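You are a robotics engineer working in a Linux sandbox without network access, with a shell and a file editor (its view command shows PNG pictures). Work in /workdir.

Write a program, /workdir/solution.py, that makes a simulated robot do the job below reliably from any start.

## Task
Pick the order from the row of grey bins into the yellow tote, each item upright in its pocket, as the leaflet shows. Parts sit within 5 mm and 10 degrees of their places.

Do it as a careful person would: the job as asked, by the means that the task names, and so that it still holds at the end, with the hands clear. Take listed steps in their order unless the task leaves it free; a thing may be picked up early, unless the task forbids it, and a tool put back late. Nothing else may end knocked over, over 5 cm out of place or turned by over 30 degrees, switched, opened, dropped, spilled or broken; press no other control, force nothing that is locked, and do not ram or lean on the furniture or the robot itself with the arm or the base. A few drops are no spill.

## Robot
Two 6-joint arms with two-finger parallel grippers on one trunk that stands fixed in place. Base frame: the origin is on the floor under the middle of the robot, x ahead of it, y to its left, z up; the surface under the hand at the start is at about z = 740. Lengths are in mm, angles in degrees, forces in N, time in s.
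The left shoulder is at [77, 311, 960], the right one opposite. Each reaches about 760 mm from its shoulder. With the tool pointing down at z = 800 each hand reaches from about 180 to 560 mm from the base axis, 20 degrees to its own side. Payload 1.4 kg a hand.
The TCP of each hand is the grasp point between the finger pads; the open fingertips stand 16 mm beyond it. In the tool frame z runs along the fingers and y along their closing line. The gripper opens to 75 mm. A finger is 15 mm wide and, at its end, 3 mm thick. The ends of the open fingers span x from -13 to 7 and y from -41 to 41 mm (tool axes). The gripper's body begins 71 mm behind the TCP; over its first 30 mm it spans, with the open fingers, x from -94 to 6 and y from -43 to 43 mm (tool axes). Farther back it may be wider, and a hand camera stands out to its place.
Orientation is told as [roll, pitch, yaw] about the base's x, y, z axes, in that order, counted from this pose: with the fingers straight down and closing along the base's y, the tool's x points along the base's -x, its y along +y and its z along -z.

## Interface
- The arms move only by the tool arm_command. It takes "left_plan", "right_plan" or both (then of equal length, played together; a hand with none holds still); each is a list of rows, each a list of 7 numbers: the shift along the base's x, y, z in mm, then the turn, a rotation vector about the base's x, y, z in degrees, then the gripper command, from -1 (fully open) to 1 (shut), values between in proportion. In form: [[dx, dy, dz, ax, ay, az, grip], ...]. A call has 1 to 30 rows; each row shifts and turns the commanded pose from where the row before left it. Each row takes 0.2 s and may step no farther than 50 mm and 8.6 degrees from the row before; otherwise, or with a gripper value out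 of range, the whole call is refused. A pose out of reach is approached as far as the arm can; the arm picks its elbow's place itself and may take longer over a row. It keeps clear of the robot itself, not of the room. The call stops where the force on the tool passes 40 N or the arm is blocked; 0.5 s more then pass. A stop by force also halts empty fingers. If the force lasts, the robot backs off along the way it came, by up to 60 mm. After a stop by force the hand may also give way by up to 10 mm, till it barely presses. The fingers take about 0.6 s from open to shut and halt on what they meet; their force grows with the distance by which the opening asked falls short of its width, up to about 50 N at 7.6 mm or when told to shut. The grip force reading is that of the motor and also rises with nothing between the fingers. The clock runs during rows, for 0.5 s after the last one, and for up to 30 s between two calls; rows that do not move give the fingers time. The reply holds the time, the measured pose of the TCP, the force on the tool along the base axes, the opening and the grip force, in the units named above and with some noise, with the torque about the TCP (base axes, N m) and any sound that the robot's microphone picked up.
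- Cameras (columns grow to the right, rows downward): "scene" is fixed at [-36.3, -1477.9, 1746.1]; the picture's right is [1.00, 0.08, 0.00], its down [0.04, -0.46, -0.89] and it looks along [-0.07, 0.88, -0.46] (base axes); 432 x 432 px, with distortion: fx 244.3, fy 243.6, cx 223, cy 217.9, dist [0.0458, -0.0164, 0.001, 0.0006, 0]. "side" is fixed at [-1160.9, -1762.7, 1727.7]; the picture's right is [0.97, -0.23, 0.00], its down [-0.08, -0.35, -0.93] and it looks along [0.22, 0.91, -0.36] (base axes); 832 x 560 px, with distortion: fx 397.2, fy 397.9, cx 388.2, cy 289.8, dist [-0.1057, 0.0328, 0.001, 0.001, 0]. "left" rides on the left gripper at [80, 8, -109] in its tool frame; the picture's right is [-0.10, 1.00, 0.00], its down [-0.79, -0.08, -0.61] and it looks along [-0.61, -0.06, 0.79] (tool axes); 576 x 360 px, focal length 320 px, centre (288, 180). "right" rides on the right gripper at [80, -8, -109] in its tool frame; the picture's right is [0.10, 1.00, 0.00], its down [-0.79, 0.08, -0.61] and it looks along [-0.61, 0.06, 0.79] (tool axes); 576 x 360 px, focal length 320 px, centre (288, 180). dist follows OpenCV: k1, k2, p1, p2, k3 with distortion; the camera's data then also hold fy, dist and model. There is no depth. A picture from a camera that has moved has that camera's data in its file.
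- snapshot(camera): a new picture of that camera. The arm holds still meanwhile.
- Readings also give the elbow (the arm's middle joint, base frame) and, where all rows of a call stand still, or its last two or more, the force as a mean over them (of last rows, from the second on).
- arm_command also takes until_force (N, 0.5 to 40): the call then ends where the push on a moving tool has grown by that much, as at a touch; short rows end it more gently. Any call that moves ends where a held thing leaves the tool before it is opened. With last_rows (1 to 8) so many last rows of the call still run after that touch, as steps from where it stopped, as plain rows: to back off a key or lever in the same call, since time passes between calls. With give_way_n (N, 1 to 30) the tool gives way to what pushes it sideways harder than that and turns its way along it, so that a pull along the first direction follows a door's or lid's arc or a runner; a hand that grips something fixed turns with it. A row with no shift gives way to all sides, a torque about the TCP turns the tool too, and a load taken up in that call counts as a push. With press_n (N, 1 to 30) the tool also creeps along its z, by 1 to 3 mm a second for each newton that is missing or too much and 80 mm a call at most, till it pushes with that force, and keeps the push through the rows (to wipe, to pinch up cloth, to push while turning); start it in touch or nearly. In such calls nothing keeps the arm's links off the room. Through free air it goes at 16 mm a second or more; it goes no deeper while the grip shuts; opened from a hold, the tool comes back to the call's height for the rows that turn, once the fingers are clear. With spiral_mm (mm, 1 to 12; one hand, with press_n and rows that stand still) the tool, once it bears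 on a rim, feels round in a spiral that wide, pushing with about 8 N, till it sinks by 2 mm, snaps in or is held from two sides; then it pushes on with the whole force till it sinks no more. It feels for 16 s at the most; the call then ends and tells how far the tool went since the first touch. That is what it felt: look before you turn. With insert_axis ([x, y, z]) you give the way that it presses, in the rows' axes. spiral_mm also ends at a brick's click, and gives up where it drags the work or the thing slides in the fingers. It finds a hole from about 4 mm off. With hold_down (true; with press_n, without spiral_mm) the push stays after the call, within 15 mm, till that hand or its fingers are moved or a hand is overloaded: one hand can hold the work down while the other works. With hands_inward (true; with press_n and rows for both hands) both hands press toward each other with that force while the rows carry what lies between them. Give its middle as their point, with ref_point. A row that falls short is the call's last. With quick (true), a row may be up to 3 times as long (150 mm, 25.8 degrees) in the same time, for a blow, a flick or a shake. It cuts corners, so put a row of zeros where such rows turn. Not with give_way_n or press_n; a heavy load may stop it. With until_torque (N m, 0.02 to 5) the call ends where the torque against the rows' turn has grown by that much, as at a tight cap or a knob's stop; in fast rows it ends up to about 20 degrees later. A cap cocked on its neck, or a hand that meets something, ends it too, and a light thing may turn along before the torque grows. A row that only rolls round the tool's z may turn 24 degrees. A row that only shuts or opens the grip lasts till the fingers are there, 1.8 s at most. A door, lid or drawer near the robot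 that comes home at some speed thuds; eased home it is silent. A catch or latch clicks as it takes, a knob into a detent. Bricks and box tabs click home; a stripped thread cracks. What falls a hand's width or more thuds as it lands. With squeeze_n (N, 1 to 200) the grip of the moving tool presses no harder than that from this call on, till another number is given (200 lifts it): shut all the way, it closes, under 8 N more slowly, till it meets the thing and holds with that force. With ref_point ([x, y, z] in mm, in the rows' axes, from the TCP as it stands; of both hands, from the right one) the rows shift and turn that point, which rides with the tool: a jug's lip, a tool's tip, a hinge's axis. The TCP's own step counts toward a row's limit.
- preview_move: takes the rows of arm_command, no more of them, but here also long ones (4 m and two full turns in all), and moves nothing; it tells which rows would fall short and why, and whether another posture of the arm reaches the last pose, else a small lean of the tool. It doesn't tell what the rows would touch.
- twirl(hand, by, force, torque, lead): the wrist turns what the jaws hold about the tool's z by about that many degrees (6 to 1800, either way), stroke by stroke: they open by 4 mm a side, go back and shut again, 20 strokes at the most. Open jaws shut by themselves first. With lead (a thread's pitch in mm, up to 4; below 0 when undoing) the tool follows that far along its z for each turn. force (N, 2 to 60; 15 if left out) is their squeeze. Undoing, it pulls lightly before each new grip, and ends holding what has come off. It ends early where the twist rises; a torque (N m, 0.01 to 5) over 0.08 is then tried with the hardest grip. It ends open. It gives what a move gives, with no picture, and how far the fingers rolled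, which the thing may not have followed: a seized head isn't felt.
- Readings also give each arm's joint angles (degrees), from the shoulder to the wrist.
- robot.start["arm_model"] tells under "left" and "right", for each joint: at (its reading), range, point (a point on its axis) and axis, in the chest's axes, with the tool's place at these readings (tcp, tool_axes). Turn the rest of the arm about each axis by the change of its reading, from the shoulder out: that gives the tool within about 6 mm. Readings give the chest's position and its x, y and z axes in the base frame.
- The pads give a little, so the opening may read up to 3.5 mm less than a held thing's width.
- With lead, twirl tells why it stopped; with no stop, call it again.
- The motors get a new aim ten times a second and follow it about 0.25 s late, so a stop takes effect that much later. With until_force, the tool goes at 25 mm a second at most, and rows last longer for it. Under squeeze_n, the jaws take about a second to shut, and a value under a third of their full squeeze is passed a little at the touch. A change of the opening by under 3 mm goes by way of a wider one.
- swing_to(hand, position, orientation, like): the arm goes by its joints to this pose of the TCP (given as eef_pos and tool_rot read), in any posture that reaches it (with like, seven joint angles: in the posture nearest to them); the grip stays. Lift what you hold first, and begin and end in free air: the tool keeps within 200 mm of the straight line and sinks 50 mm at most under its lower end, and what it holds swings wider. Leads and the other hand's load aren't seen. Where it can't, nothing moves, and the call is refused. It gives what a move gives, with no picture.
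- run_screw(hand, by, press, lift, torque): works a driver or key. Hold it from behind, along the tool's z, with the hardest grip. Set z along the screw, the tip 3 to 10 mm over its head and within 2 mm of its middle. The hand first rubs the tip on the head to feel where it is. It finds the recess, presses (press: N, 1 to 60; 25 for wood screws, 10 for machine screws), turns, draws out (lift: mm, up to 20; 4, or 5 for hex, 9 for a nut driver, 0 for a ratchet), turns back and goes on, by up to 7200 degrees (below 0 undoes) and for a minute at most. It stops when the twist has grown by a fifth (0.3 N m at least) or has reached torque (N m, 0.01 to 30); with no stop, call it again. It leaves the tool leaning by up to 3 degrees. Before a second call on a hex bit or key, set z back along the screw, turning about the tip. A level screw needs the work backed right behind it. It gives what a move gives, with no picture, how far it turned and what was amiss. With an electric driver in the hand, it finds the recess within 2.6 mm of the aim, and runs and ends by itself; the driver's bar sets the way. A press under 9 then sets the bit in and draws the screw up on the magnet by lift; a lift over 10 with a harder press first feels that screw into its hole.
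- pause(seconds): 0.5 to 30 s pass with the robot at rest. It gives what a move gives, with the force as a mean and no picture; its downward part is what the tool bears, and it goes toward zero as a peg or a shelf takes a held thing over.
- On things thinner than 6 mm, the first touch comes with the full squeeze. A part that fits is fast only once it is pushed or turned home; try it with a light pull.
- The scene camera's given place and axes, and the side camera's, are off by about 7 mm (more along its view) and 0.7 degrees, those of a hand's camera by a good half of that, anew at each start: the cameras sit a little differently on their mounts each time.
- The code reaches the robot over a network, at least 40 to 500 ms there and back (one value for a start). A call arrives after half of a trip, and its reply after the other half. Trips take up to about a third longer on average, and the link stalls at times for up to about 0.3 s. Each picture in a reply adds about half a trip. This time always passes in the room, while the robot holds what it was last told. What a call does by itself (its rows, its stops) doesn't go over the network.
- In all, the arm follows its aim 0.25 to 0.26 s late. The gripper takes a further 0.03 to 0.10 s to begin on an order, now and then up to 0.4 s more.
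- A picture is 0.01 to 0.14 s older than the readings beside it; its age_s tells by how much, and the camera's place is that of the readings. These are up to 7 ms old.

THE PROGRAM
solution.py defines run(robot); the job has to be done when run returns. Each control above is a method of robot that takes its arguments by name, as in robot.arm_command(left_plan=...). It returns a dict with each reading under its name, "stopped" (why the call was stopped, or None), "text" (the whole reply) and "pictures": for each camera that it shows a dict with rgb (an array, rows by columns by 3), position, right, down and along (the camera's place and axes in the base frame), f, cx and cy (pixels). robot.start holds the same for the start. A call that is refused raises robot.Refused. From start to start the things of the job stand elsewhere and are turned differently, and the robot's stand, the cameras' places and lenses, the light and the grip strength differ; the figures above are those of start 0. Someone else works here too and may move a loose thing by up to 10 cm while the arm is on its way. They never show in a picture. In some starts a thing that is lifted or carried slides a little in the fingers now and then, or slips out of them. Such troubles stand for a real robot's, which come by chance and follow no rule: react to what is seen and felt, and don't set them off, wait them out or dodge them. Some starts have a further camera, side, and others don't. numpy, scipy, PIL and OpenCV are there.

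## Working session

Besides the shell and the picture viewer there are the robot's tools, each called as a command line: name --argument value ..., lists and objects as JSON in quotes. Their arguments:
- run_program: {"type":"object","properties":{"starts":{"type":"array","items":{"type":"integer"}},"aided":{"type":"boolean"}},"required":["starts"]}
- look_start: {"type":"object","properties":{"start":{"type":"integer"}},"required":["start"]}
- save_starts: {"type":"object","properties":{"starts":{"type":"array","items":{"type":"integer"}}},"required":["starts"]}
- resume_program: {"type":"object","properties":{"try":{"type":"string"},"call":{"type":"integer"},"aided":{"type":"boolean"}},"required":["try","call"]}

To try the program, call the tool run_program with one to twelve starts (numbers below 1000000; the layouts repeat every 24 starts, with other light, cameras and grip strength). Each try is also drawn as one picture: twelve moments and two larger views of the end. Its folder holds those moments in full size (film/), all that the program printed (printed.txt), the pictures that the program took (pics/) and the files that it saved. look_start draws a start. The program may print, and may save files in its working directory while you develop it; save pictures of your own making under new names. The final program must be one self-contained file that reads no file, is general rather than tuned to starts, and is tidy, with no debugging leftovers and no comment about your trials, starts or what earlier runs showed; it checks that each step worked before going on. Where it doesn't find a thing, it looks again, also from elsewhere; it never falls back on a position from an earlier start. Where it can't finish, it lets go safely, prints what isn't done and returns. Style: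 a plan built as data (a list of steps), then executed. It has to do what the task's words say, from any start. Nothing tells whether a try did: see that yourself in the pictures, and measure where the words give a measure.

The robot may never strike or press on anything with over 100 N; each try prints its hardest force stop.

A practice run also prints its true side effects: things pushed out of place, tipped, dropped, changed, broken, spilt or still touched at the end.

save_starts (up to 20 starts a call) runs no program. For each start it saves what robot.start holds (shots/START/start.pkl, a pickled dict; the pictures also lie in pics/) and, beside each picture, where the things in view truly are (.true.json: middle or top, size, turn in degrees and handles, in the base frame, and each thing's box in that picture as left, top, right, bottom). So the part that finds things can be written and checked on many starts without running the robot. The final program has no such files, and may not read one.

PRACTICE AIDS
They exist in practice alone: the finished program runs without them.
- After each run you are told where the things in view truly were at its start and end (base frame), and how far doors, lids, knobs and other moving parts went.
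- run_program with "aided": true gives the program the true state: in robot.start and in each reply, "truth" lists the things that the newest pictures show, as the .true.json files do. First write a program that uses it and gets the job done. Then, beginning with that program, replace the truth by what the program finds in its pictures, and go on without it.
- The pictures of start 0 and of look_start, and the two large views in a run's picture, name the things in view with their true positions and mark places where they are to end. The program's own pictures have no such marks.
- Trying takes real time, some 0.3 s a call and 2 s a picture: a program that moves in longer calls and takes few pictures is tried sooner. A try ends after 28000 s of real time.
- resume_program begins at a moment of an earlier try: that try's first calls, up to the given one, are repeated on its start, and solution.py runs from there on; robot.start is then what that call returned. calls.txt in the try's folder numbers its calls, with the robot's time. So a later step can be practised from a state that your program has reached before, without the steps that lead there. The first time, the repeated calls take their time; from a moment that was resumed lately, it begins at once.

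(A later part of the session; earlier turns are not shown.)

View /workdir/tmp/m.png

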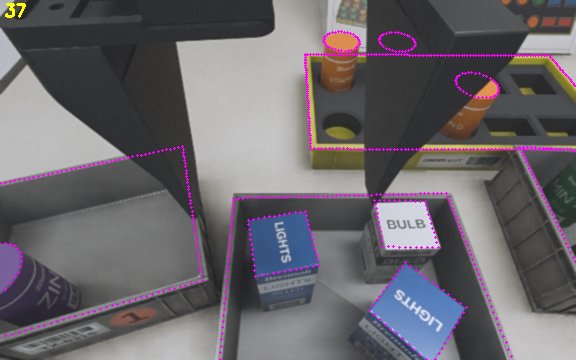

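```bash
cd /workdir && ls && wc -l src/*.py && cat src/a_base.py src/b_arm.py
```

```text
__pycache__
build.sh
dev.py
ed.py
exp1.py
exp2.py
exp3.py
exp4.py
exp_head.py
hooks.py
judge.py
kin.py
lg.sh
mkexp.py
montage.py
moved.py
old
pics
pics.py
runs
shots
solution.py
src
start0
t1.py
t10.py
t11.py
t12.py
t13.py
t14.py
t15.py
t16.py
t2.py
t20.py
t21.py
t22.py
t23.py
t24.py
t25.py
t26.py
t27.py
t28.py
t3.py
t30.py
t31.py
t32.py
t33.py
t34.py
t35.py
t36.py
t37.py
t38.py
t39.py
t4.py
t40.py
t41.py
t42.py
t43.py
t44.py
t45.py
t46.py
t47.py
t48.py
t49.py
t5.py
t50.py
t51.py
t6.py
t7.py
t8.py
tmp
trk.py
vis.py
x1.py
x2.py
  231 src/a_base.py
  243 src/b_arm.py
  519 src/c_see.py
  138 src/d_plan.py
  509 src/e_job.py
 1640 total
"""Pick an order from the grey bins into the pockets of the yellow tote.

The hand cameras are calibrated on the tote, the table is surveyed, and a list of steps that
follows the leaflet is carried out. Every grasp and every release is planned against a model of
what stands on the table, aimed with a fresh picture and checked afterwards.

Lengths are in mm and angles in degrees. A pose is a 4 x 4 matrix. Poses are true poses in the
base frame unless they are called "read", which is what the motors tell and are told.
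"""
from collections import namedtuple
from dataclasses import dataclass
from itertools import cycle

import cv2
import numpy as np
from scipy.optimize import least_squares, linear_sum_assignment
from scipy.spatial.transform import Rotation, Slerp

# ---------------------------------------------------------------------------------------------
# The job
# ---------------------------------------------------------------------------------------------

# Half the footprint, the height, the hue with its tolerance, and the heights that have this hue.
Kind = namedtuple("Kind", "name half height round hue bands", defaults=(None, None))

CAN_BANDS = ((2.5, 69.9), (72.4, 86))
VITAMIN = Kind("vitamin jar", (22, 22), 86, True, (27, 6), CAN_BANDS)
LIGHTS = Kind("fairy light box", (22, 22), 90, False, (214, 12), ((0, 53.3), (74.2, 90)))
MINT = Kind("mint tin", (22, 22), 86, True, (138, 18), CAN_BANDS)
CRAYON = Kind("crayon box", (26, 14), 92, False, (4, 8), ((0, 54.5), (75.7, 92)))
ZINC = Kind("zinc jar", (22, 22), 86, True, (266, 15), CAN_BANDS)
LIQUORICE = Kind("liquorice tin", (22, 22), 86, True)
BULB = Kind("bulb box", (21, 21), 78, False)
CHALK = Kind("chalk box", (25, 13), 84, False, (45, 6), ((0, 49.7), (69.1, 84)))
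BIN = Kind("bin", (97, 72), 65, False)
TOTE = Kind("tote", (179.1, 92.9), 43.4, False, (57, 9))
FINGER = Kind("finger", None, None, False)
OTHER_GOODS = (ZINC, LIQUORICE, BULB, CHALK)

# The leaflet's steps in their order: the goods, and their pockets as (column, row). Columns
# count from the tote's middle toward the box pockets, row 1 is the one with the square pockets.
LEAFLET = (
    (VITAMIN, ((-2, 1), (-1, 1), (0, -1))),
    (LIGHTS, ((1, 1), (2, 1))),
    (MINT, ((-2, -1), (-1, -1), (0, 1))),
    (CRAYON, ((1, -1), (2, -1))),
)
ORDERED_GOODS = tuple(kind for kind, _ in LEAFLET)
POCKETS = {pocket: kind for kind, pockets in LEAFLET for pocket in pockets}

TABLE = 740.0
BIN_FLOOR = 4.0                 # heights are above the table
BIN_WALL = 7.0
POCKET_PITCH = (69.0, 43.0)
POCKET_PLAY = 1.8
POCKET_FLOOR = 6.2
FOAM_TOP = 34.1
CHAMFER = 3.1
TOTE_INSIDE = (172.6, 85.95)


class Failure(Exception):
    """A step did not work."""


@dataclass(eq=False)
class Thing:
    """Something on the table; its pose is that of the middle of its foot."""
    kind: Kind
    pose: np.ndarray
    pocket: tuple = None

    @property
    def xy(self):
        return self.pose[:2, 3]

    @property
    def yaw(self):
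        return yaw_of(self.pose)


# ---------------------------------------------------------------------------------------------
# Geometry
# ---------------------------------------------------------------------------------------------

def turn(axis, angle):
    """The pose that turns about axis 0, 1 or 2; the angle may be an array."""
    angle = np.radians(angle)
    pose = np.tile(np.eye(4), np.shape(angle) + (1, 1))
    i, j = (axis + 1) % 3, (axis + 2) % 3
    pose[..., i, i] = pose[..., j, j] = np.cos(angle)
    pose[..., j, i] = np.sin(angle)
    pose[..., i, j] = -np.sin(angle)
    return pose


def shift(x=0.0, y=0.0, z=0.0):
    offset = np.stack(np.broadcast_arrays(x, y, z), -1)
    pose = np.tile(np.eye(4), offset.shape[:-1] + (1, 1))
    pose[..., :3, 3] = offset
    return pose


def nudge(six):
    """The pose made of a shift and a rotation vector."""
    pose = np.eye(4)
    pose[:3, 3] = six[:3]
    pose[:3, :3] = cv2.Rodrigues(np.radians(np.asarray(six[3:6], float)))[0]
    return pose


def six_of(pose):
    return np.concatenate([pose[..., :3, 3],
                           Rotation.from_matrix(pose[..., :3, :3]).as_rotvec(degrees=True)], -1)


def inverse(pose):
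    return np.linalg.inv(pose)


def carry(pose, points):
    return points @ np.swapaxes(pose[..., :3, :3], -1, -2) + pose[..., None, :3, 3]


def yaw_of(pose):
    return np.degrees(np.arctan2(pose[..., 1, 0], pose[..., 0, 0]))


def tilt_of(pose):
    return np.degrees(np.arccos(np.clip(pose[..., 2, 2], -1, 1)))


def apart(pose, other):
    return np.linalg.norm(pose[:3, 3] - other[:3, 3])


def wrap(angle, period=360.0):
    return (angle + period / 2) % period - period / 2


def standing(x, y, z, yaw):
    return shift(x, y, z) @ turn(2, yaw)


def at_height(pose, z):
    return shift(z=z - pose[2, 3]) @ pose


def tool_pose(x, y, z, heading, lean):
    """The fingers close level and lean from straight down toward the heading."""
    return standing(x, y, z, heading) @ turn(1, 180.0 - np.asarray(lean))


def middle_of(thing):
    return thing.pose @ shift(z=thing.kind.height / 2)


def outline_distance(kind, points):
    """Signed distance of points, given in a thing's own frame, from its outline."""
    if kind.round:
        return np.hypot(points[..., 0], points[..., 1]) - kind.half[0]
    return box_distance(abs(points[..., 0]) - kind.half[0], abs(points[..., 1]) - kind.half[1])


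def box_distance(a, b):
    return np.hypot(np.maximum(a, 0), np.maximum(b, 0)) + np.minimum(np.maximum(a, b), 0)


def solid_distance(thing, points):
    """Signed distance of points from a thing; bins and the tote are hollow."""
    local = (points - thing.pose[:3, 3]) @ thing.pose[:3, :3]
    side, height = outline_distance(thing.kind, local), local[..., 2]
    above = height - thing.kind.height
    if thing.kind not in (BIN, TOTE):
        return box_distance(side, np.maximum(above, -height))
    rim = box_distance(abs(side + BIN_WALL / 2) - BIN_WALL / 2, above)
    return np.minimum(rim, box_distance(side, height - (FOAM_TOP if thing.kind is TOTE else BIN_FLOOR)))


def pocket_pose(tote_pose, pocket):
    return tote_pose @ shift(pocket[0] * POCKET_PITCH[0], pocket[1] * POCKET_PITCH[1], POCKET_FLOOR)


# ---------------------------------------------------------------------------------------------
# The arm's model. Joints: heading, shoulder, elbow, wrist pitch, wrist side, roll.
# ---------------------------------------------------------------------------------------------

SHOULDER_OUT, UPPER_ARM, FOREARM, ELBOW_BEND = 20.0, 264.0, 252.25, 13.76
WRIST, HAND, CRANK = 74.0, 166.3, 44.0
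JOINT_LOW = np.array([-120.0, -88.0, 30.0, -88.0, -88.0, -118.0])
JOINT_HIGH = np.array([120.0, 118.0, 175.0, 88.0, 88.0, 118.0])
FULL_OPENING = 75.0

# A finger in the tool frame: the x of its front and back edge, and its thickness, along z.
FINGER_Z = (16, 8, 0, -12, -21, -30, -42, -53)
FINGER_FRONT = 7.0
FINGER_BACK = (-12, -20, -28, -35, -41, -47, -57, -85)
FINGER_THICKNESS = (2.5, 3.5, 4.5, 6.5, 10, 14, 18.5, 23)
# Likewise for the outline of its end, as it shows in the hand's camera: z, back edge, thickness.
FINGER_OUTLINE = ((-30, -40.0, 12.9), (-12, -28.7, 5.7), (0, -21.3, 3.6), (8, -14.9, 2.2), (16, -7.5, 0.3))
FINGER_PAD = 0.7


def forward_kinematics(q):
    """The tool's pose, from the point where the first joint's axis is at shoulder height."""
    heading, shoulder, elbow, pitch, side, roll = np.moveaxis(q, -1, 0)
    return (turn(2, heading) @ shift(SHOULDER_OUT) @ turn(1, shoulder) @ shift(z=UPPER_ARM)
            @ turn(1, elbow - ELBOW_BEND) @ shift(z=FOREARM) @ turn(1, pitch + ELBOW_BEND)
            @ shift(z=WRIST) @ turn(0, -side) @ turn(2, roll) @ shift(CRANK, 0, HAND))


def inverse_kinematics(pose):
    """The joints for a pose; beyond reach the elbow reads less than straight."""
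    x, z = pose[..., :3, 0], pose[..., :3, 2]
    wrist = pose[..., :3, 3] - HAND * z - CRANK * x
    heading = np.arctan2(wrist[..., 1], wrist[..., 0])
    out = np.stack([np.cos(heading), np.sin(heading), 0 * heading], -1)
    side = np.arcsin(np.clip(z[..., 1] * out[..., 0] - z[..., 0] * out[..., 1], -1, 1))
    slope = np.arctan2((z * out).sum(-1), z[..., 2]) % (2 * np.pi)
    far = (wrist * out).sum(-1) - SHOULDER_OUT - WRIST * np.sin(slope)
    high = wrist[..., 2] - WRIST * np.cos(slope)
    cosine = (far ** 2 + high ** 2 - UPPER_ARM ** 2 - FOREARM ** 2) / (2 * UPPER_ARM * FOREARM)
    bend = np.arccos(np.clip(cosine, -1, 1))
    shoulder = np.arctan2(far, high) - np.arctan2(FOREARM * np.sin(bend),
                                                  UPPER_ARM + FOREARM * np.cos(bend))
    level = np.cos(slope)[..., None] * out - np.sin(slope)[..., None] * np.array([0, 0, 1.0])
    roll = np.arctan2((x * np.cross(z, level)).sum(-1), (x * level).sum(-1))
    q = np.degrees(np.stack([heading, shoulder, bend, slope - shoulder - bend, side, roll], -1))
    q[..., 2] += ELBOW_BEND - 100 * np.maximum(cosine - 1, 0)
    q[..., 3] -= ELBOW_BEND
    return q


def gravity_torques(q):
    """What the arm's own weight puts on the shoulder, elbow, wrist pitch and wrist side, in N m."""
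    _, shoulder, elbow, pitch, side, _ = np.moveaxis(np.radians(q), -1, 0)
    slope = shoulder + elbow + pitch
    at_pitch = np.sin(slope) * (0.94 + 0.45 * np.cos(side))
    at_elbow = at_pitch + 5.1 * np.sin(shoulder + elbow - np.radians(ELBOW_BEND))
    return np.stack([at_elbow + 8.4 * np.sin(shoulder), at_elbow, at_pitch,
                     -0.45 * np.cos(slope) * np.sin(side)], -1)


# How the true arm differs from its readings, as expected values and their spreads.
OFFSETS, SAG, FOOT, MOUNT = slice(0, 6), slice(6, 10), slice(10, 16), slice(16, 22)
FLAWS_EXPECTED = np.array([0, 0, 0, 0, 0, 0, 0.05, 0.1, 0.5, 0.8,
                           0, 0, -7, 0, -0.9, 0, 0, 0, 0, 0, 0, 0])
FLAWS_SPREAD = np.array([1, 1.5, 1.5, 3, 2, 3.5, 0.05, 0.25, 0.25, 0.8,
                         10, 5, 5, 0.3, 0.5, 0.1, 2.5, 2.5, 5, 0.4, 0.4, 0.4])

ROW_SHIFT, ROW_TURN, MOST_ROWS = 40.0, 7.0, 30
ROW_STRETCH = 0.07              # a nearly straight elbow strays from its reading unless it goes slowly
CARRY_HEIGHT = 942.0            # of the TCP, with a load clear of everything on the table
SQUEEZE = 30.0
TOUCHES = (10.0, 15.0, 21.0)    # the pushes that count as a touch, tried in turn
SHARES = np.linspace(0, 1, 49)  # how a path is sampled

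# The robot's stand and an arm's foot, with the room that the robot keeps from them.
STAND = Thing(Kind("stand", (181, 431), 876, False), np.eye(4))
ARM_FOOT = Kind("arm foot", (82, 82), 1000, True)


def camera_pose(data):
    pose = shift(*data["position"])
    axes = np.array([data["right"], data["down"], data["along"]], float).T
    pose[:3, :3] = Rotation.from_matrix(axes).as_matrix()
    return pose


def steps_between(reads):
    """The shifts and turns that lead from each of these poses to the next."""
    turns = reads[1:, :3, :3] @ np.swapaxes(reads[:-1, :3, :3], 1, 2)
    return np.hstack([np.diff(reads[:, :3, 3], axis=0), Rotation.from_matrix(turns).as_rotvec(degrees=True)])


def play(arms, paths, **options):
    """Lead arms along paths of read poses, together; gives the reason if the robot stopped."""
    steps = np.array([steps_between(path) for path in paths])
    sizes = (np.linalg.norm(steps.reshape(len(paths), -1, 2, 3), axis=3) / (ROW_SHIFT, ROW_TURN)).max((0, 2))
    for arm, path in zip(arms, paths):
        bends = np.clip(arm.read_joints(path)[:, 2] - ELBOW_BEND, 14.0, 90.0)
        sizes = np.maximum(sizes, abs(np.diff(1 / np.sin(np.radians(bends)))) / ROW_STRETCH)
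    effort = np.concatenate([[0.0], np.cumsum(sizes + 1e-6)])
    marks = np.linspace(0, effort[-1], int(effort[-1]) + 2)
    plans = {}
    for arm, path in zip(arms, paths):
        reads = shift(*(np.interp(marks, effort, values) for values in path[:, :3, 3].T))
        reads[:, :3, :3] = Slerp(effort, Rotation.from_matrix(path[:, :3, :3]))(marks).as_matrix()
        plans[f"{arm.name}_plan"] = [[*row, arm.grip] for row in steps_between(reads).tolist() + [[0.0] * 6]]
    for first in range(0, len(marks), MOST_ROWS):
        reply = arms[0].robot.arm_command(**{name: rows[first:first + MOST_ROWS] for name, rows in plans.items()},
                                          **options)
        for arm in arms:
            arm.reply = reply
        if reply["stopped"]:
            return reply["stopped"]
    return None


class Arm:
    """One arm with its gripper and its camera, moved in true poses."""

    def __init__(self, robot, name):
        self.robot, self.name = robot, name
        self.side = 1 if name == "left" else -1
        self.base = shift(60.0, 300.0 * self.side, 960.0)
        self.flaws = FLAWS_EXPECTED.copy()
        self.reply = robot.start
        self.mount = inverse(self.read_pose()) @ camera_pose(robot.start["pictures"][name])
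        self.opening = FULL_OPENING
        self.load = None
        self.keep_out = 0.0
        self.misgivings = []            # tool poses at which something went wrong
        self.first_picture = Picture(self, robot.start["pictures"][name])

    def reading(self, name):
        return self.reply[f"{self.name}_{name}"]

    def read_pose(self):
        roll, pitch, yaw = self.reading("tool_rot")
        return (shift(*self.reading("eef_pos")) @ turn(2, yaw) @ turn(1, pitch) @ turn(0, roll)
                @ turn(1, 180.0))

    def read_joints(self, read_pose):
        return inverse_kinematics(inverse(self.base) @ read_pose)

    @staticmethod
    def joint_errors(q, flaws):
        errors = flaws[OFFSETS] + np.zeros_like(q)
        errors[..., 1:5] += flaws[SAG] * gravity_torques(q)
        return errors

    def tool_at(self, q, flaws=None):
        flaws = self.flaws if flaws is None else flaws
        return self.base @ nudge(flaws[FOOT]) @ forward_kinematics(q + self.joint_errors(q, flaws))

    def camera_at(self, q, flaws=None):
        flaws = self.flaws if flaws is None else flaws
        return self.tool_at(q, flaws) @ self.mount @ nudge(flaws[MOUNT])

    def joints_for(self, pose):
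        """What the joints have to read for the tool to be at this pose."""
        true = inverse_kinematics(inverse(self.base @ nudge(self.flaws[FOOT])) @ pose)
        return true - self.joint_errors(true - self.flaws[OFFSETS], self.flaws)

    def elbow_room(self, q):
        return q[..., 2] + np.minimum(self.joint_errors(q, self.flaws)[..., 2], 0) - JOINT_LOW[2]

    def joint_room(self, pose):
        """How far the joints are from their limits at this pose; below 0 it is out of reach."""
        q = self.joints_for(pose)
        return np.minimum(np.minimum(q - JOINT_LOW, JOINT_HIGH - q).min(-1), self.elbow_room(q))

    def body_room(self, poses):
        """How much closer the robot would let the hand come to its own body."""
        reads = self.base @ forward_kinematics(self.joints_for(poses))
        points = carry(reads, np.array([(88, 9 * self.side, -120), (-4, 58, -61), (-4, -58, -61), (0, 0, 10)]))
        parts = (STAND, Thing(ARM_FOOT, at_height(self.base, 0.0)))
        return np.min([solid_distance(part, points) for part in parts], (0, -1)) - self.keep_out

    def bearing(self, xy):
        """The heading and the distance of a place, from the first joint's axis."""
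        x, y = np.moveaxis(xy - self.base[:2, 3], -1, 0)
        return np.degrees(np.arctan2(y, x)), np.hypot(x, y)

    def polar_pose(self, heading, distance, z, lean, twist=0.0):
        x, y = (self.base @ turn(2, heading) @ shift(distance))[:2, 3]
        return tool_pose(x, y, z, heading + twist, lean)

    @property
    def pose(self):
        return self.tool_at(self.read_joints(self.read_pose()))

    @property
    def grip(self):
        return 1 - 2 * self.opening / FULL_OPENING

    def reachable(self, poses):
        """The poses, each leaned outward as little as it takes to be within reach.

        They lean about the foot of the load, which so keeps to its way.
        """
        pivots = (poses @ inverse(self.load.hold) if self.load else poses)[:, None, :3, 3]
        frames = standing(*np.moveaxis(pivots, -1, 0), self.bearing(pivots[..., :2])[0])
        leaned = frames @ turn(1, -np.arange(0.0, 30.0, 0.5)) @ inverse(frames) @ poses[:, None]
        q = self.joints_for(leaned)
        room = np.minimum(self.elbow_room(q), JOINT_HIGH[3] - q[..., 3])
        margins = np.interp(poses[:, None, 2, 3], (CARRY_HEIGHT - 70, CARRY_HEIGHT - 10), (0.5, 7.0))
        return leaned[np.arange(len(poses)), np.minimum(room, margins).argmax(1)]

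    def path_through(self, poses):
        reads = self.base @ forward_kinematics(self.joints_for(self.reachable(poses)))
        reads[0] = self.read_pose()
        return reads

    def line(self, goal):
        start = self.pose
        turned = Rotation.from_matrix(start[:3, :3].T @ goal[:3, :3]).as_rotvec()
        poses = shift(*np.outer(goal[:3, 3] - start[:3, 3], SHARES)) @ start
        poses[:, :3, :3] = start[:3, :3] @ Rotation.from_rotvec(np.outer(SHARES, turned)).as_matrix()
        return self.path_through(poses)

    def arc(self, goal):
        """A path by the joints, which never sinks below the straight line."""
        start, end = self.read_joints(self.read_pose()), self.joints_for(self.reachable(goal[None])[0])
        poses = self.tool_at(start + np.outer(SHARES, end - start))
        heights = poses[:, 2, 3]
        poses[:, 2, 3] = np.maximum(heights, heights[0] + SHARES * (heights[-1] - heights[0]))
        return self.path_through(poses)

    def follow(self, path, **options):
        stopped = play([self], [path], **options)
        if "the robot's body" in self.reply["text"]:
            self.keep_out += 4.0
        if self.load and self.reading("width") < 0.5 * self.load.width:
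            self.load, dropped = None, self.load
            raise Failure(f"the {dropped.thing.kind.name} slipped out of the fingers")
        return stopped

    def go(self, path):
        stopped = self.follow(path)
        if stopped or apart(self.read_pose(), path[-1]) > 20:
            raise Failure(f"the {self.name} arm did not arrive ({stopped or 'it fell short'})")

    def feel_to(self, goal):
        """Go straight to a pose, slowly and no farther than a touch; gives the distance left.

        The joints' friction can feel like a touch, so a stop is tried with a firmer push.
        """
        for touch in TOUCHES:
            if not self.follow(self.line(goal), until_force=touch) or apart(self.pose, goal) < 3.0:
                break
        return apart(self.pose, goal)

    def settle(self, goal, within=0.8):
        """Go straight to a pose, and make up for what the soft joints stay behind."""
        for _ in range(4):
            miss = six_of(inverse(goal) @ self.pose)
            if np.linalg.norm(miss[:3]) < within and np.linalg.norm(miss[3:]) < within / 2:
                return
            self.go(self.line(goal))

    def rise(self):
        if self.pose[2, 3] < CARRY_HEIGHT - 15:
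            self.go(self.line(at_height(self.pose, CARRY_HEIGHT)))

    def travel(self, goal):
        """Up, across and down to a pose."""
        self.rise()
        self.go(self.arc(at_height(goal, max(goal[2, 3], CARRY_HEIGHT))))
        if goal[2, 3] < CARRY_HEIGHT:
            self.go(self.line(goal))

    def set_fingers(self, opening):
        self.opening = float(opening)
        rows = [[0.0] * 6 + [self.grip]] * 3
        self.reply = self.robot.arm_command(**{f"{self.name}_plan": rows}, squeeze_n=SQUEEZE)

    def look(self):
        """A picture; one that is taken as a joint slips is off, so two in a row have to agree."""
        shots = []
        while len(shots) < 2 or (len(shots) < 10 and not alike(shots[-2]["rgb"], shots[-1]["rgb"])):
            shots.append(self.robot.snapshot(camera=self.name)["pictures"][self.name])
        return Picture(self, {**shots[-1], "rgb": np.mean([shot["rgb"] for shot in shots[-2:]], 0)})

    def view_of(self, place, twist=0.0, least_lean=0.0):
        """A pose from which the camera looks down on a place as steeply as the arm can."""
        heading, distance = self.bearing(place[:2])
        z, leans = CARRY_HEIGHT + 3, np.arange(least_lean, 60.0, 2.0)
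        cameras = tool_pose(0.0, 0.0, z, 0.0, leans) @ self.mount
        ahead = cameras[:, 0, 3] + (cameras[:, 2, 3] - place[2]) * np.tan(np.radians(leans + 24))
        poses = np.array([self.polar_pose(heading, max(distance - gap, 200.0), z, lean, twist)
                          for gap, lean in zip(ahead, leans)])
        return poses[np.minimum(self.joint_room(poses), 10.0).argmax()]
```

```bash
cd /workdir && cat src/c_see.py | head -520
```

```text
# ---------------------------------------------------------------------------------------------
# Pictures
# ---------------------------------------------------------------------------------------------

def white_balanced(rgb):
    image = cv2.GaussianBlur(rgb.astype(np.float32), (0, 0), 0.6)
    sample = image[::4, ::4].reshape(-1, 3)
    sample = sample[sample.sum(1) > 120]
    white = np.ones(3, np.float32)
    for limit in (0.35, 0.15, 0.08):
        grey = sample[np.ptp(sample / white, axis=1) < limit * (sample / white).max(1)]
        if len(grey) > 50:
            white = np.median(grey / grey.mean(1, keepdims=True), 0)
    return image / white


def alike(rgb, other):
    """Whether two pictures show the same to within a pixel, whatever their brightness."""
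    change = np.subtract(*(np.log(cv2.GaussianBlur(image.mean(2), (0, 0), 1.5) + 20) for image in (rgb, other)))
    return np.quantile(abs(change - cv2.GaussianBlur(change, (0, 0), 5)), 0.995) < 0.08


def tint_of(rgb, kind):
    """How much of this kind's colour each pixel has; that of a finger is darkness."""
    if kind is FINGER:
        return 60 * np.maximum(6 - np.log(rgb.mean(-1) + 10), 0)
    hue, tolerance = np.radians(kind.hue, dtype=np.float32)
    a = rgb[..., 0] - (rgb[..., 1] + rgb[..., 2]) / 2
    b = (rgb[..., 1] - rgb[..., 2]) * 0.866
    along, across = a * np.cos(hue) + b * np.sin(hue), abs(b * np.cos(hue) - a * np.sin(hue))
    return np.maximum(along - 4 * np.maximum(across - np.tan(tolerance) * abs(along), 0), 0)


def sample(image, pixels):
    x, y = np.moveaxis(np.clip(pixels, -1e4, 1e4).astype(np.float32), -1, 0)
    return cv2.remap(image, np.atleast_2d(x), np.atleast_2d(y), cv2.INTER_LINEAR,
                     borderMode=cv2.BORDER_REPLICATE).reshape(x.shape + image.shape[2:])


class Picture:
    """A hand camera's picture, and where the arm was for it."""

    def __init__(self, arm, data):
        self.arm = arm
        self.joints = arm.read_joints(camera_pose(data) @ inverse(arm.mount))
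        self.focal, self.centre = data["f"], np.array([data["cx"], data["cy"]]) - 0.5
        self.rgb = white_balanced(data["rgb"])
        self.opening = arm.reading("width")
        self.tints = {}

    @property
    def camera(self):
        return self.arm.camera_at(self.joints)

    @property
    def tool(self):
        return self.arm.tool_at(self.joints)

    def project(self, points, pose):
        """The pixels of points; pose is that of their frame in the camera's."""
        seen = points @ pose[:3, :3].T + pose[:3, 3]
        return self.focal * seen[..., :2] / np.maximum(seen[..., 2:], 1.0) + self.centre

    def tint(self, kind):
        if kind not in self.tints:
            self.tints[kind] = tint_of(self.rgb, kind)
        return self.tints[kind]

    def free(self, margin):
        """1 where the picture shows the room, 0 at its border and within margin of the hand."""
        mask = np.zeros(self.rgb.shape[:2], np.uint8)
        mask[3:-3, 3:-3] = 1
        parts = [[(x, y, -64) for x in (8, -94) for y in (-62, 62)]]
        for sign in (-1, 1):
            parts.append([(x, sign * (self.opening / 2 + y), z)
                          for z, back, thickness in zip(FINGER_Z, FINGER_BACK, FINGER_THICKNESS)
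                          for x in (FINGER_FRONT, back) for y in (0, thickness)])
        for part in parts:
            pixels = self.project(np.array(part, float), inverse(self.camera) @ self.tool)
            hull = cv2.convexHull(pixels.round().astype(np.int32))
            cv2.fillConvexPoly(mask, hull, 0)
            cv2.polylines(mask, [hull], True, 0, 2 * margin + 1)
        return mask.astype(np.float32)


# ---------------------------------------------------------------------------------------------
# Fitting the edges of a thing to a picture
# ---------------------------------------------------------------------------------------------

UP = np.array([0.0, 0.0, 1.0])

# Points on a thing's edges, their normals in the picture, and the pixels where they were found.
Sighting = namedtuple("Sighting", "picture points normals found")
# A fitted pose, the share of the visible edges that were found, and those edges.
Fit = namedtuple("Fit", "pose match sighting")

# How far a thing may be from where it is believed to be, as shifts and turns.
ANYWHERE_NEAR = np.array([30, 30, 20, 5, 5, 5.0])
ON_THE_TABLE = np.array([15, 15, 1.0, 0.3, 0.3, 6])
IN_THE_FINGERS = np.array([12, 1.5, 12, 1.5, 12, 2])
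IN_A_POCKET = np.array([5, 5, 4.5, 2, 2, 3])
AS_AIMED = np.array([5, 5, 1.5, 0.3, 0.3, 3])
CLOSE_BY = np.array([3, 3, 2, 0.3, 0.3, 0.5])


def best_of(fits):
    return max(fits, key=lambda fit: fit.match)


def outline(kind, step, grow=0.0):
    """Points around a thing's footprint, in their order, and the outward normals there."""
    a, b = np.add(kind.half, grow)
    if kind.round:
        angles = np.linspace(0, 360, int(2 * np.pi * a / step), endpoint=False)
        normals = turn(2, angles)[:, :3, 0]
        return a * normals, normals
    points, normals = [], []
    for quarter, (out, along) in enumerate(((a, b), (b, a), (a, b), (b, a))):
        normal, tangent = turn(2, 90.0 * quarter)[:3, :2].T
        spread = np.linspace(-along, along, int(2 * along / step) + 1)
        points += [out * normal + place * tangent for place in spread]
        normals += [normal] * len(spread)
    return np.array(points), np.array(normals)


def goods_edges(kind, eye):
    """Where the colour ends, seen from eye: points, their tangents, and directions away from it."""
    points, normals = outline(kind, 3.0)
    tangents = np.cross(UP, normals)
    ahead = ((eye - points) * normals).sum(1)
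    facing = ahead > 0
    top = facing != (eye[2] > kind.height)
    edges = [(points[top] + kind.height * UP, tangents[top], normals[top] + UP)]
    (foot, below), (above, _) = kind.bands
    for height, away in ((foot, -UP), (below, UP), (above, -UP)):
        plain = ahead > 0.3 * (height != foot) * np.linalg.norm(eye - points - height * UP, axis=1)
        edges.append(np.broadcast_arrays(points[plain] + height * UP, tangents[plain], away))
    heights = np.concatenate([np.arange(low + 2.0, high, 3.0) for low, high in kind.bands])[:, None]
    for index in np.flatnonzero(facing != np.roll(facing, 1)):
        edges.append(np.broadcast_arrays(points[index] + heights * UP, UP,
                                         normals[index] + normals[index - 1]))
    return [np.concatenate(part) for part in zip(*edges)]


def tote_edges(eye):
    """Likewise for the tote's yellow: its rim, and what shows of the floors of its pockets."""
    def ray_at(points, height):
        return points + (eye - points) * ((height - points[:, 2:]) / (eye[2] - points[:, 2:]))

    edges = []

    def add(points, away, keep):
        edges.append((points[keep], np.cross(UP, away[keep]), away[keep]))

    inside = TOTE._replace(half=TOTE_INSIDE)
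    lip = FOAM_TOP - CHAMFER
    for pocket, kind in POCKETS.items():
        middle = pocket_pose(np.eye(4), pocket)[:3, 3] * (1, 1, 0)
        for height, grow in ((POCKET_FLOOR, 0.0), (lip, 0.0), (FOAM_TOP, CHAMFER)):
            points, normals = outline(kind, 5.0, POCKET_PLAY + grow)
            points = points + middle + height * UP
            at_floor, at_lip, at_top = (outline_distance(kind, ray_at(points, level) - middle) - POCKET_PLAY
                                        for level in (POCKET_FLOOR, lip, FOAM_TOP))
            add(points, normals, (np.maximum(np.maximum(at_floor, at_lip), at_top - CHAMFER) < 0.01)
                & (np.minimum(at_floor, at_lip) < -2)
                & (outline_distance(inside, ray_at(points, TOTE.height)) < -3))
    points, normals = outline(inside, 6.0)
    facing = ((eye - points) * normals).sum(1)
    add(points + TOTE.height * UP, -normals, facing > 0)
    add(points + FOAM_TOP * UP, -normals, facing < -10)
    points, normals = outline(TOTE, 6.0)
    add(points + TOTE.height * UP, normals, ((eye - points) * normals).sum(1) < -5)
    return [np.concatenate(part) for part in zip(*edges)]


def finger_edges():
    """Likewise for a finger whose inner face lies at y = 0."""
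    z = np.arange(-28.0, 15.0, 2.0)
    nodes, backs, thicknesses = np.transpose(FINGER_OUTLINE)
    inner = np.c_[np.interp(z, nodes, backs), 0 * z, z]
    outer = np.c_[FINGER_FRONT + 0 * z, np.interp(z, nodes, thicknesses), z]
    return (np.vstack([inner, outer]), np.vstack([np.gradient(inner, axis=0), np.gradient(outer, axis=0)]),
            np.repeat([[0.0, -1.0, 0.0], [0.0, 1.0, 0.0]], len(z), 0))


def hidden(points, eye, things):
    """Which points lie behind one of the things, seen from eye."""
    covered = np.zeros(len(points), bool)
    for thing in things:
        start, end = carry(inverse(thing.pose), points), carry(inverse(thing.pose), eye[None])
        below = thing.kind.height - start[:, 2]
        share = np.clip(below / np.maximum(end[:, 2] - start[:, 2], 1e-3), 0, 1)
        ray = start + (end - start) * (np.linspace(0, 1, 16)[:, None] * share)[..., None]
        within = (outline_distance(thing.kind, ray) < 1.0) & (ray[..., 2] > -1)
        covered |= (within != within[0]).any(0)
    return covered


def visible_edges(picture, thing, others, held=False):
    """The thing's edge points that the picture should show, their pixels and their normals."""
    camera = picture.camera
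    view = inverse(camera) @ thing.pose
    eye = inverse(view)[:3, 3]
    points, tangents, away = (tote_edges(eye) if thing.kind is TOTE else
                              finger_edges() if thing.kind is FINGER else goods_edges(thing.kind, eye))
    pixels = picture.project(points, view)
    normals = (picture.project(points + 0.1 * tangents, view) - pixels)[:, ::-1] * (1, -1)
    normals *= np.sign((normals * (picture.project(points + 0.1 * away, view) - pixels)).sum(1))[:, None]
    normals /= np.linalg.norm(normals, axis=1, keepdims=True) + 1e-12
    keep = (abs(pixels - picture.centre) < picture.centre - 3).all(1)
    if not held:
        keep &= sample(picture.free(3), pixels) > 0.5
    if thing.pocket:
        keep &= points[:, 2] > FOAM_TOP
    if thing.kind is TOTE:
        for other in others:
            if other.pocket:
                keep &= outline_distance(other.kind, points - pocket_pose(np.eye(4), other.pocket)[:3, 3]) > 8
    keep &= ~hidden(carry(thing.pose, points), camera[:3, 3], [other for other in others if other is not thing])
    return points[keep], pixels[keep], normals[keep]


def best_slide(tint, pixels, normals, reach):
    """The shift in the picture, up to reach, that puts the points on the edges of a colour."""
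    soft = cv2.GaussianBlur(np.sqrt(tint), (0, 0), 1.5)
    slope = np.dstack([cv2.Sobel(soft, -1, 1, 0), cv2.Sobel(soft, -1, 0, 1)])
    steps = np.linspace(-reach, reach, 2 * int(reach / 1.5) + 1)
    slides = np.stack(np.meshgrid(steps, steps), -1).reshape(-1, 2)
    scores = -np.tanh((sample(slope, pixels + slides[:, None]) * normals).sum(-1) / 6).sum(1)
    return slides[scores.argmax()]


def find_edges(tint, pixels, normals, reach):
    """Where the colour ends along each normal, and whether it does so within reach."""
    steps = np.arange(-reach - 1, reach + 1.01, 0.5)
    lines, along = pixels[:, None] + normals[:, None] * steps[:, None], normals[:, None, ::-1] * (1, -1)
    values = np.mean([sample(tint, lines + aside * along) for aside in (-1, 0, 1)], 0)
    drops, steps = values[:, :-2] - values[:, 2:], steps[1:-1]
    best = np.clip((drops * (1 - 0.5 * (steps / (reach + 1)) ** 2)).argmax(1), 1, len(steps) - 2)
    before, peak, after = (drops[np.arange(len(best)), best + k] for k in (-1, 0, 1))
    offset = steps[best] + np.clip(0.25 * (before - after) / np.minimum(before - 2 * peak + after, -1e-6), -0.5, 0.5)
    return pixels + normals * (offset[:, None] - 0.1), (peak > 1.5) & (peak > 0.97 * np.maximum(before, after))


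def misses(sighting, view):
    """How far, in pixels, the edges were found from where they should be."""
    return ((sighting.picture.project(sighting.points, view) - sighting.found) * sighting.normals).sum(1)


def softened(errors, scale):
    return errors / np.sqrt(1 + (errors / scale) ** 2)


def trace(picture, thing, others, spread, reach, pivot=None):
    """Fit a thing's pose to a picture; it may change by about spread, in the frame pivot."""
    held = pivot is not None
    pivot = pivot if held else thing.pose
    rest, to_camera, tint = inverse(pivot) @ thing.pose, inverse(picture.camera), picture.tint(thing.kind)
    fitted, change = Thing(thing.kind, thing.pose, thing.pocket), np.zeros(6)
    others = [other for other in others if other is not thing]
    zoom = 1.0 if thing.kind in (TOTE, FINGER) else max(220 / apart(picture.camera, middle_of(thing)), 1.0)
    for stage, near in enumerate(zoom * np.array([7.0, 5.0, 3.0, 2.0])):
        points, pixels, normals = visible_edges(picture, fitted, others, held)
        if len(points) < 20:
            return Fit(thing.pose, 0.0, None)
        if stage == 0:
            pixels = pixels + best_slide(tint, pixels, normals, reach)
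        found, sure = find_edges(tint, pixels, normals, near)
        sighting = Sighting(picture, points[sure], normals[sure], found[sure])

        def residuals(change, scale):
            errors = misses(sighting, to_camera @ pivot @ nudge(change * spread) @ rest)
            return np.concatenate([softened(errors, scale), change])

        for scale in (50.0, near / 3)[stage > 0:]:
            change = least_squares(residuals, change, args=(scale,), method="lm").x
        fitted.pose = pivot @ nudge(change * spread) @ rest
    good = abs(misses(sighting, to_camera @ fitted.pose)) < zoom
    return Fit(fitted.pose, good.sum() / len(points), Sighting(picture, *(part[good] for part in sighting[1:])))


def sight_fingers(picture):
    """Sightings of the open fingers, with their points in the tool frame."""
    sightings = []
    for sign in (-1, 1):
        place = np.diag([1.0, sign, 1.0, 1.0]) @ shift(y=picture.opening / 2 + FINGER_PAD)
        fit = trace(picture, Thing(FINGER, picture.tool @ place), [], FLAWS_SPREAD[MOUNT], 20, picture.tool)
        if fit.match > 0.7:
            sightings.append(fit.sighting._replace(points=carry(place, fit.sighting.points)))
    return sightings


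def calibrate(arms, tote, sightings, fingers):
    """Find the arms' flaws and the tote's place that explain the sightings of tote and fingers."""
    def unpack(values):
        flaws = FLAWS_EXPECTED + values[3:].reshape(len(arms), -1) * FLAWS_SPREAD
        return tote.pose @ standing(20 * values[0], 20 * values[1], 0.0, 5 * values[2]), flaws

    def residuals(values, scale):
        pose, flaws = unpack(values)
        parts = [values[3:], 0.01 * values[:3]]
        for arm, its_flaws in zip(arms, flaws):
            own = [sighting for sighting in sightings if sighting.picture.arm is arm]
            if own:
                cameras = arm.camera_at(np.array([sighting.picture.joints for sighting in own]), its_flaws)
                parts += [softened(misses(sighting, view), scale)
                          for sighting, view in zip(own, inverse(cameras) @ pose)]
            view = inverse(arm.mount @ nudge(its_flaws[MOUNT]))
            parts += [softened(misses(sighting, view), scale) for sighting in fingers if sighting.picture.arm is arm]
        return np.concatenate(parts)

    values = np.concatenate([np.zeros(3), *((arm.flaws - FLAWS_EXPECTED) / FLAWS_SPREAD for arm in arms)])
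    for scale in (50.0, 1.5):
        values = least_squares(residuals, values, args=(scale,), method="lm", ftol=1e-3).x
    tote.pose, flaws = unpack(values)
    for arm, its_flaws in zip(arms, flaws):
        arm.flaws = its_flaws


def trace_held(picture, thing, others):
    """Fit a thing in the fingers, which may have sunk and turned between them."""
    def fit_from(pose):
        return trace(picture, Thing(thing.kind, pose), others, IN_THE_FINGERS, 14, tool)

    tool = picture.tool
    fit = fit_from(thing.pose)
    if fit.match > 0.7:
        return fit
    starts = [shift(z=-sunk) @ tool @ turn(1, angle) @ inverse(tool) @ thing.pose
              for sunk in (0, 12, 24) for angle in (-20, -10, 0, 10, 20)]
    slid = fit_from(best_of(map(fit_from, starts)).pose)
    return slid if slid.match > max(fit.match + 0.15, 0.5) else fit


# ---------------------------------------------------------------------------------------------
# Finding things in views from above
# ---------------------------------------------------------------------------------------------

def table_grid(cell, around=None, radius=0.0):
    """Places on the table that the arms can reach, or those around one place."""
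    low, high = ((170, -720), (840, 720)) if around is None else (around - radius, around + radius)
    return np.stack(np.meshgrid(*(np.arange(a, b, cell) for a, b in zip(low, high))), -1)


def from_above(picture, image, grid, height, camera):
    """An image as it would look from above, if all of it lay at one height."""
    points = np.dstack([grid, np.full(grid.shape[:2], height)])
    return sample(image, picture.project(points, inverse(camera)))


def stencil(kind, yaw, cell, border):
    """The signed distance from a turned footprint, on a small grid around it."""
    count = int((np.hypot(*kind.half) + border) / cell)
    steps = np.arange(-count, count + 1) * cell
    return outline_distance(kind, np.stack(np.meshgrid(steps, steps), -1) @ turn(2, yaw)[:2, :2])


def correlate(image, kernel):
    return cv2.filter2D(image, -1, kernel.astype(np.float32), borderType=cv2.BORDER_CONSTANT)


def spot_tote(picture, tilts=((0, 0),), around=None):
    """Search for the yellow rim around dark foam, trying the camera at some tilts.

    Gives the score and the tote's pose as it seems from where the camera is believed to be.
    """
    cell, camera = 5.0, picture.camera
    grid = table_grid(cell, around, 330.0)
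    yellow = cv2.GaussianBlur(np.minimum(picture.tint(TOTE) / 30, 1), (0, 0), 1.5) * picture.free(0)
    kernels = {}
    for yaw in np.arange(60.0, 121.0, 4.0):
        distance = stencil(TOTE, yaw, cell, 10)
        rim, foam = np.exp(-((distance + 4) / 6) ** 2), np.exp(-((distance + 24) / 6) ** 2)
        kernels[yaw] = rim / rim.sum() - foam / foam.sum()
    best = (0.0, None)
    for tilt in tilts:
        tilted = shift(*camera[:3, 3]) @ nudge((0, 0, 0, *tilt, 0)) @ shift(*-camera[:3, 3]) @ camera
        top = from_above(picture, yellow, grid, TABLE + TOTE.height, tilted)
        for yaw, kernel in kernels.items():
            _, score, _, (column, row) = cv2.minMaxLoc(correlate(top, kernel))
            if score > best[0]:
                best = (score, camera @ inverse(tilted) @ standing(*grid[row, column], TABLE, yaw))
    return best


def search_tote(picture):
    """Fit the tote, either way round, to a picture whose camera may be some degrees off."""
    score, pose = spot_tote(picture)
    if score < 0.15:
        return Fit(None, 0.0, None)
    _, pose = spot_tote(picture, [(roll, pitch) for roll in range(-6, 7, 3) for pitch in range(-6, 10, 3)], pose[:2, 3])
    return best_of(trace(picture, Thing(TOTE, pose @ turn(2, flip)), [], ANYWHERE_NEAR, 10) for flip in (0, 180))


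def top_view(pictures, grid, height):
    """The pictures merged at one height: colour, edge directions, and where any of them saw."""
    colour, edges, weights = 0.0, 0.0, 0.0
    for picture in pictures:
        camera = picture.camera
        layers = np.dstack([cv2.GaussianBlur(picture.rgb, (0, 0), 0.6), picture.free(8)])
        top = from_above(picture, layers, grid, height, camera)
        dx, dy = (cv2.Sobel(np.sqrt(top[..., :3]), -1, *order, scale=1 / 8) for order in ((1, 0), (0, 1)))
        xx, yy, xy = (dx * dx).sum(-1), (dy * dy).sum(-1), (dx * dy).sum(-1)
        drop = camera[2, 3] - height
        steep = drop / np.sqrt(((grid - camera[:2, 3]) ** 2).sum(-1) + drop ** 2)
        weight = (cv2.erode(top[..., 3], None) * np.maximum(steep - 0.2, 0) ** 2).astype(np.float32)[..., None]
        colour = colour + weight * top[..., :3]
        edges = edges + weight * np.dstack([xx - yy, 2 * xy]) / (xx + yy + 0.1)[..., None]
        weights = weights + weight
    return colour / (weights + 1e-9), edges / (weights + 1e-9), (weights[..., 0] > 1e-4).astype(np.float32)


def top_scores(kind, view, cell):
    """For each place, how well the top of this kind fits there, and at which yaw."""
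    colour, edges, seen = view
    if kind is BIN:
        yaws = np.arange(57.0, 124.0, 3.0)
    else:
        yaws = np.arange(0.0, 1 if kind.round else 90 if kind.half[0] == kind.half[1] else 180, 7.5)
    fitting = tint_of(colour, kind) / 20 if kind.hue else 1.5 - np.ptp(colour, axis=2) / 25
    fitting = np.clip(fitting, 0, 1) * seen
    scores = []
    for yaw in yaws:
        distance = stencil(kind, yaw, cell, 6) + (BIN_WALL / 2 if kind is BIN else 0)
        dy, dx = np.gradient(distance / cell)
        line, face = np.exp(-(distance / 1.5) ** 2), distance < -3

        def along(part):
            part = part / part.sum()
            return (correlate(edges[..., 0], part * (dx * dx - dy * dy))
                    + correlate(edges[..., 1], part * 2 * dx * dy)) / np.maximum(correlate(seen, part), 0.7)

        if kind is BIN:
            sides = [along(line * (dx * x + dy * y > 0.7)) for x, y in ((1, 0), (0, 1), (-1, 0), (0, -1))]
            scores.append((np.mean(sides, 0) + np.min(sides, 0)) / 2)
        else:
            scores.append(along(line) * np.clip(correlate(fitting, face / face.sum()) / 0.6, 0, 1) ** 2)
    return np.max(scores, 0), yaws[np.argmax(scores, 0)]


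def tops_of(kind, pictures, around=None, radius=0.0):
    """Things of this kind that the pictures may show, with their scores, the best first."""
    cell = 2.5 if kind is BIN else 2.0
    grid = table_grid(cell, around, radius)
    height = TABLE + kind.height + (0.0 if kind is BIN else BIN_FLOOR / 2)
    scores, yaws = top_scores(kind, top_view(pictures, grid, height), cell)
    peaks = (scores > 0.3) & (scores == cv2.dilate(scores, np.ones((9, 9), np.uint8)))
    return sorted(((score, Thing(kind, standing(*xy, TABLE, yaw)))
                   for score, xy, yaw in zip(scores[peaks], grid[peaks], yaws[peaks])), key=lambda top: -top[0])


def stands_in(thing, container):
    return outline_distance(container.kind, carry(inverse(container.pose), thing.pose[None, :3, 3]))[0] < 0


def overlaps(thing, other):
    points, _ = outline(thing.kind, 10.0, -8.0)
    points = carry(inverse(other.pose) @ thing.pose, points)
    return stands_in(thing, other) or outline_distance(other.kind, points).min() < 0


def grounded(thing, world):
    """The thing's pose, upright on the table or on the floor of the bin that it stands in."""
    raised = any(other.kind is BIN and stands_in(thing, other) for other in world)
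    return standing(*thing.xy, TABLE + BIN_FLOOR * raised, thing.yaw)


def confirm(thing, pictures, world):
    """Fit the thing to the pictures that show it best; gives the share of its edges found."""
    def size(picture):
        points, _, _ = visible_edges(picture, thing, world)
        return len(points) / np.linalg.norm(picture.camera[:3, 3] - thing.pose[:3, 3])

    thing.pose = grounded(thing, world)
    fits = [trace(picture, thing, world, ON_THE_TABLE, 6) for picture in sorted(pictures, key=size)[-3:]]
    fits = [fit for fit in fits if fit.sighting]
    if not fits:
        return 0.0
    weights = [len(fit.sighting.points) ** 2 + 1 for fit in fits]
    change = np.average([six_of(inverse(thing.pose) @ fit.pose) for fit in fits], 0, weights)
    thing.pose = thing.pose @ nudge(change)
    thing.pose = grounded(thing, world)
    return np.average([fit.match for fit in fits], 0, weights)


def find_bins(pictures, tote):
    bins = []
    for score, candidate in tops_of(BIN, pictures):
        if score > 0.38 and candidate.xy[0] < tote.xy[0] and not any(overlaps(candidate, other) for other in [tote, *bins]):
            bins.append(candidate)
    return bins


def find_goods(wanted, pictures, world, around=None, radius=0.0):
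    """Standing goods, where nothing is known to stand; wanted tells how many of each kind.

    More than that are only believed where they show clearly.
    """
    def free(thing, others):
        return not any(other.kind is not BIN and overlaps(thing, other) for other in others)

    candidates = []
    for kind, count in wanted.items():
        tops = []
        for score, thing in tops_of(kind, pictures, around, radius):
            thing.pose = grounded(thing, world)
            in_a_bin = thing.pose[2, 3] > TABLE
            if len(tops) < count + 4 and free(thing, world + tops) and (kind in ORDERED_GOODS or in_a_bin):
                tops.append(thing)
                candidates.append((score * (0.4 + confirm(thing, pictures, world) if kind.hue else 1.0), thing))
    found = []
    for score, thing in sorted(candidates, key=lambda candidate: -candidate[0]):
        expected = sum(other.kind is thing.kind for other in found) < wanted[thing.kind]
        if score > (0.38 if expected else 0.7) and free(thing, world + found):
            thing.score = score
            found.append(thing)
    return found
```

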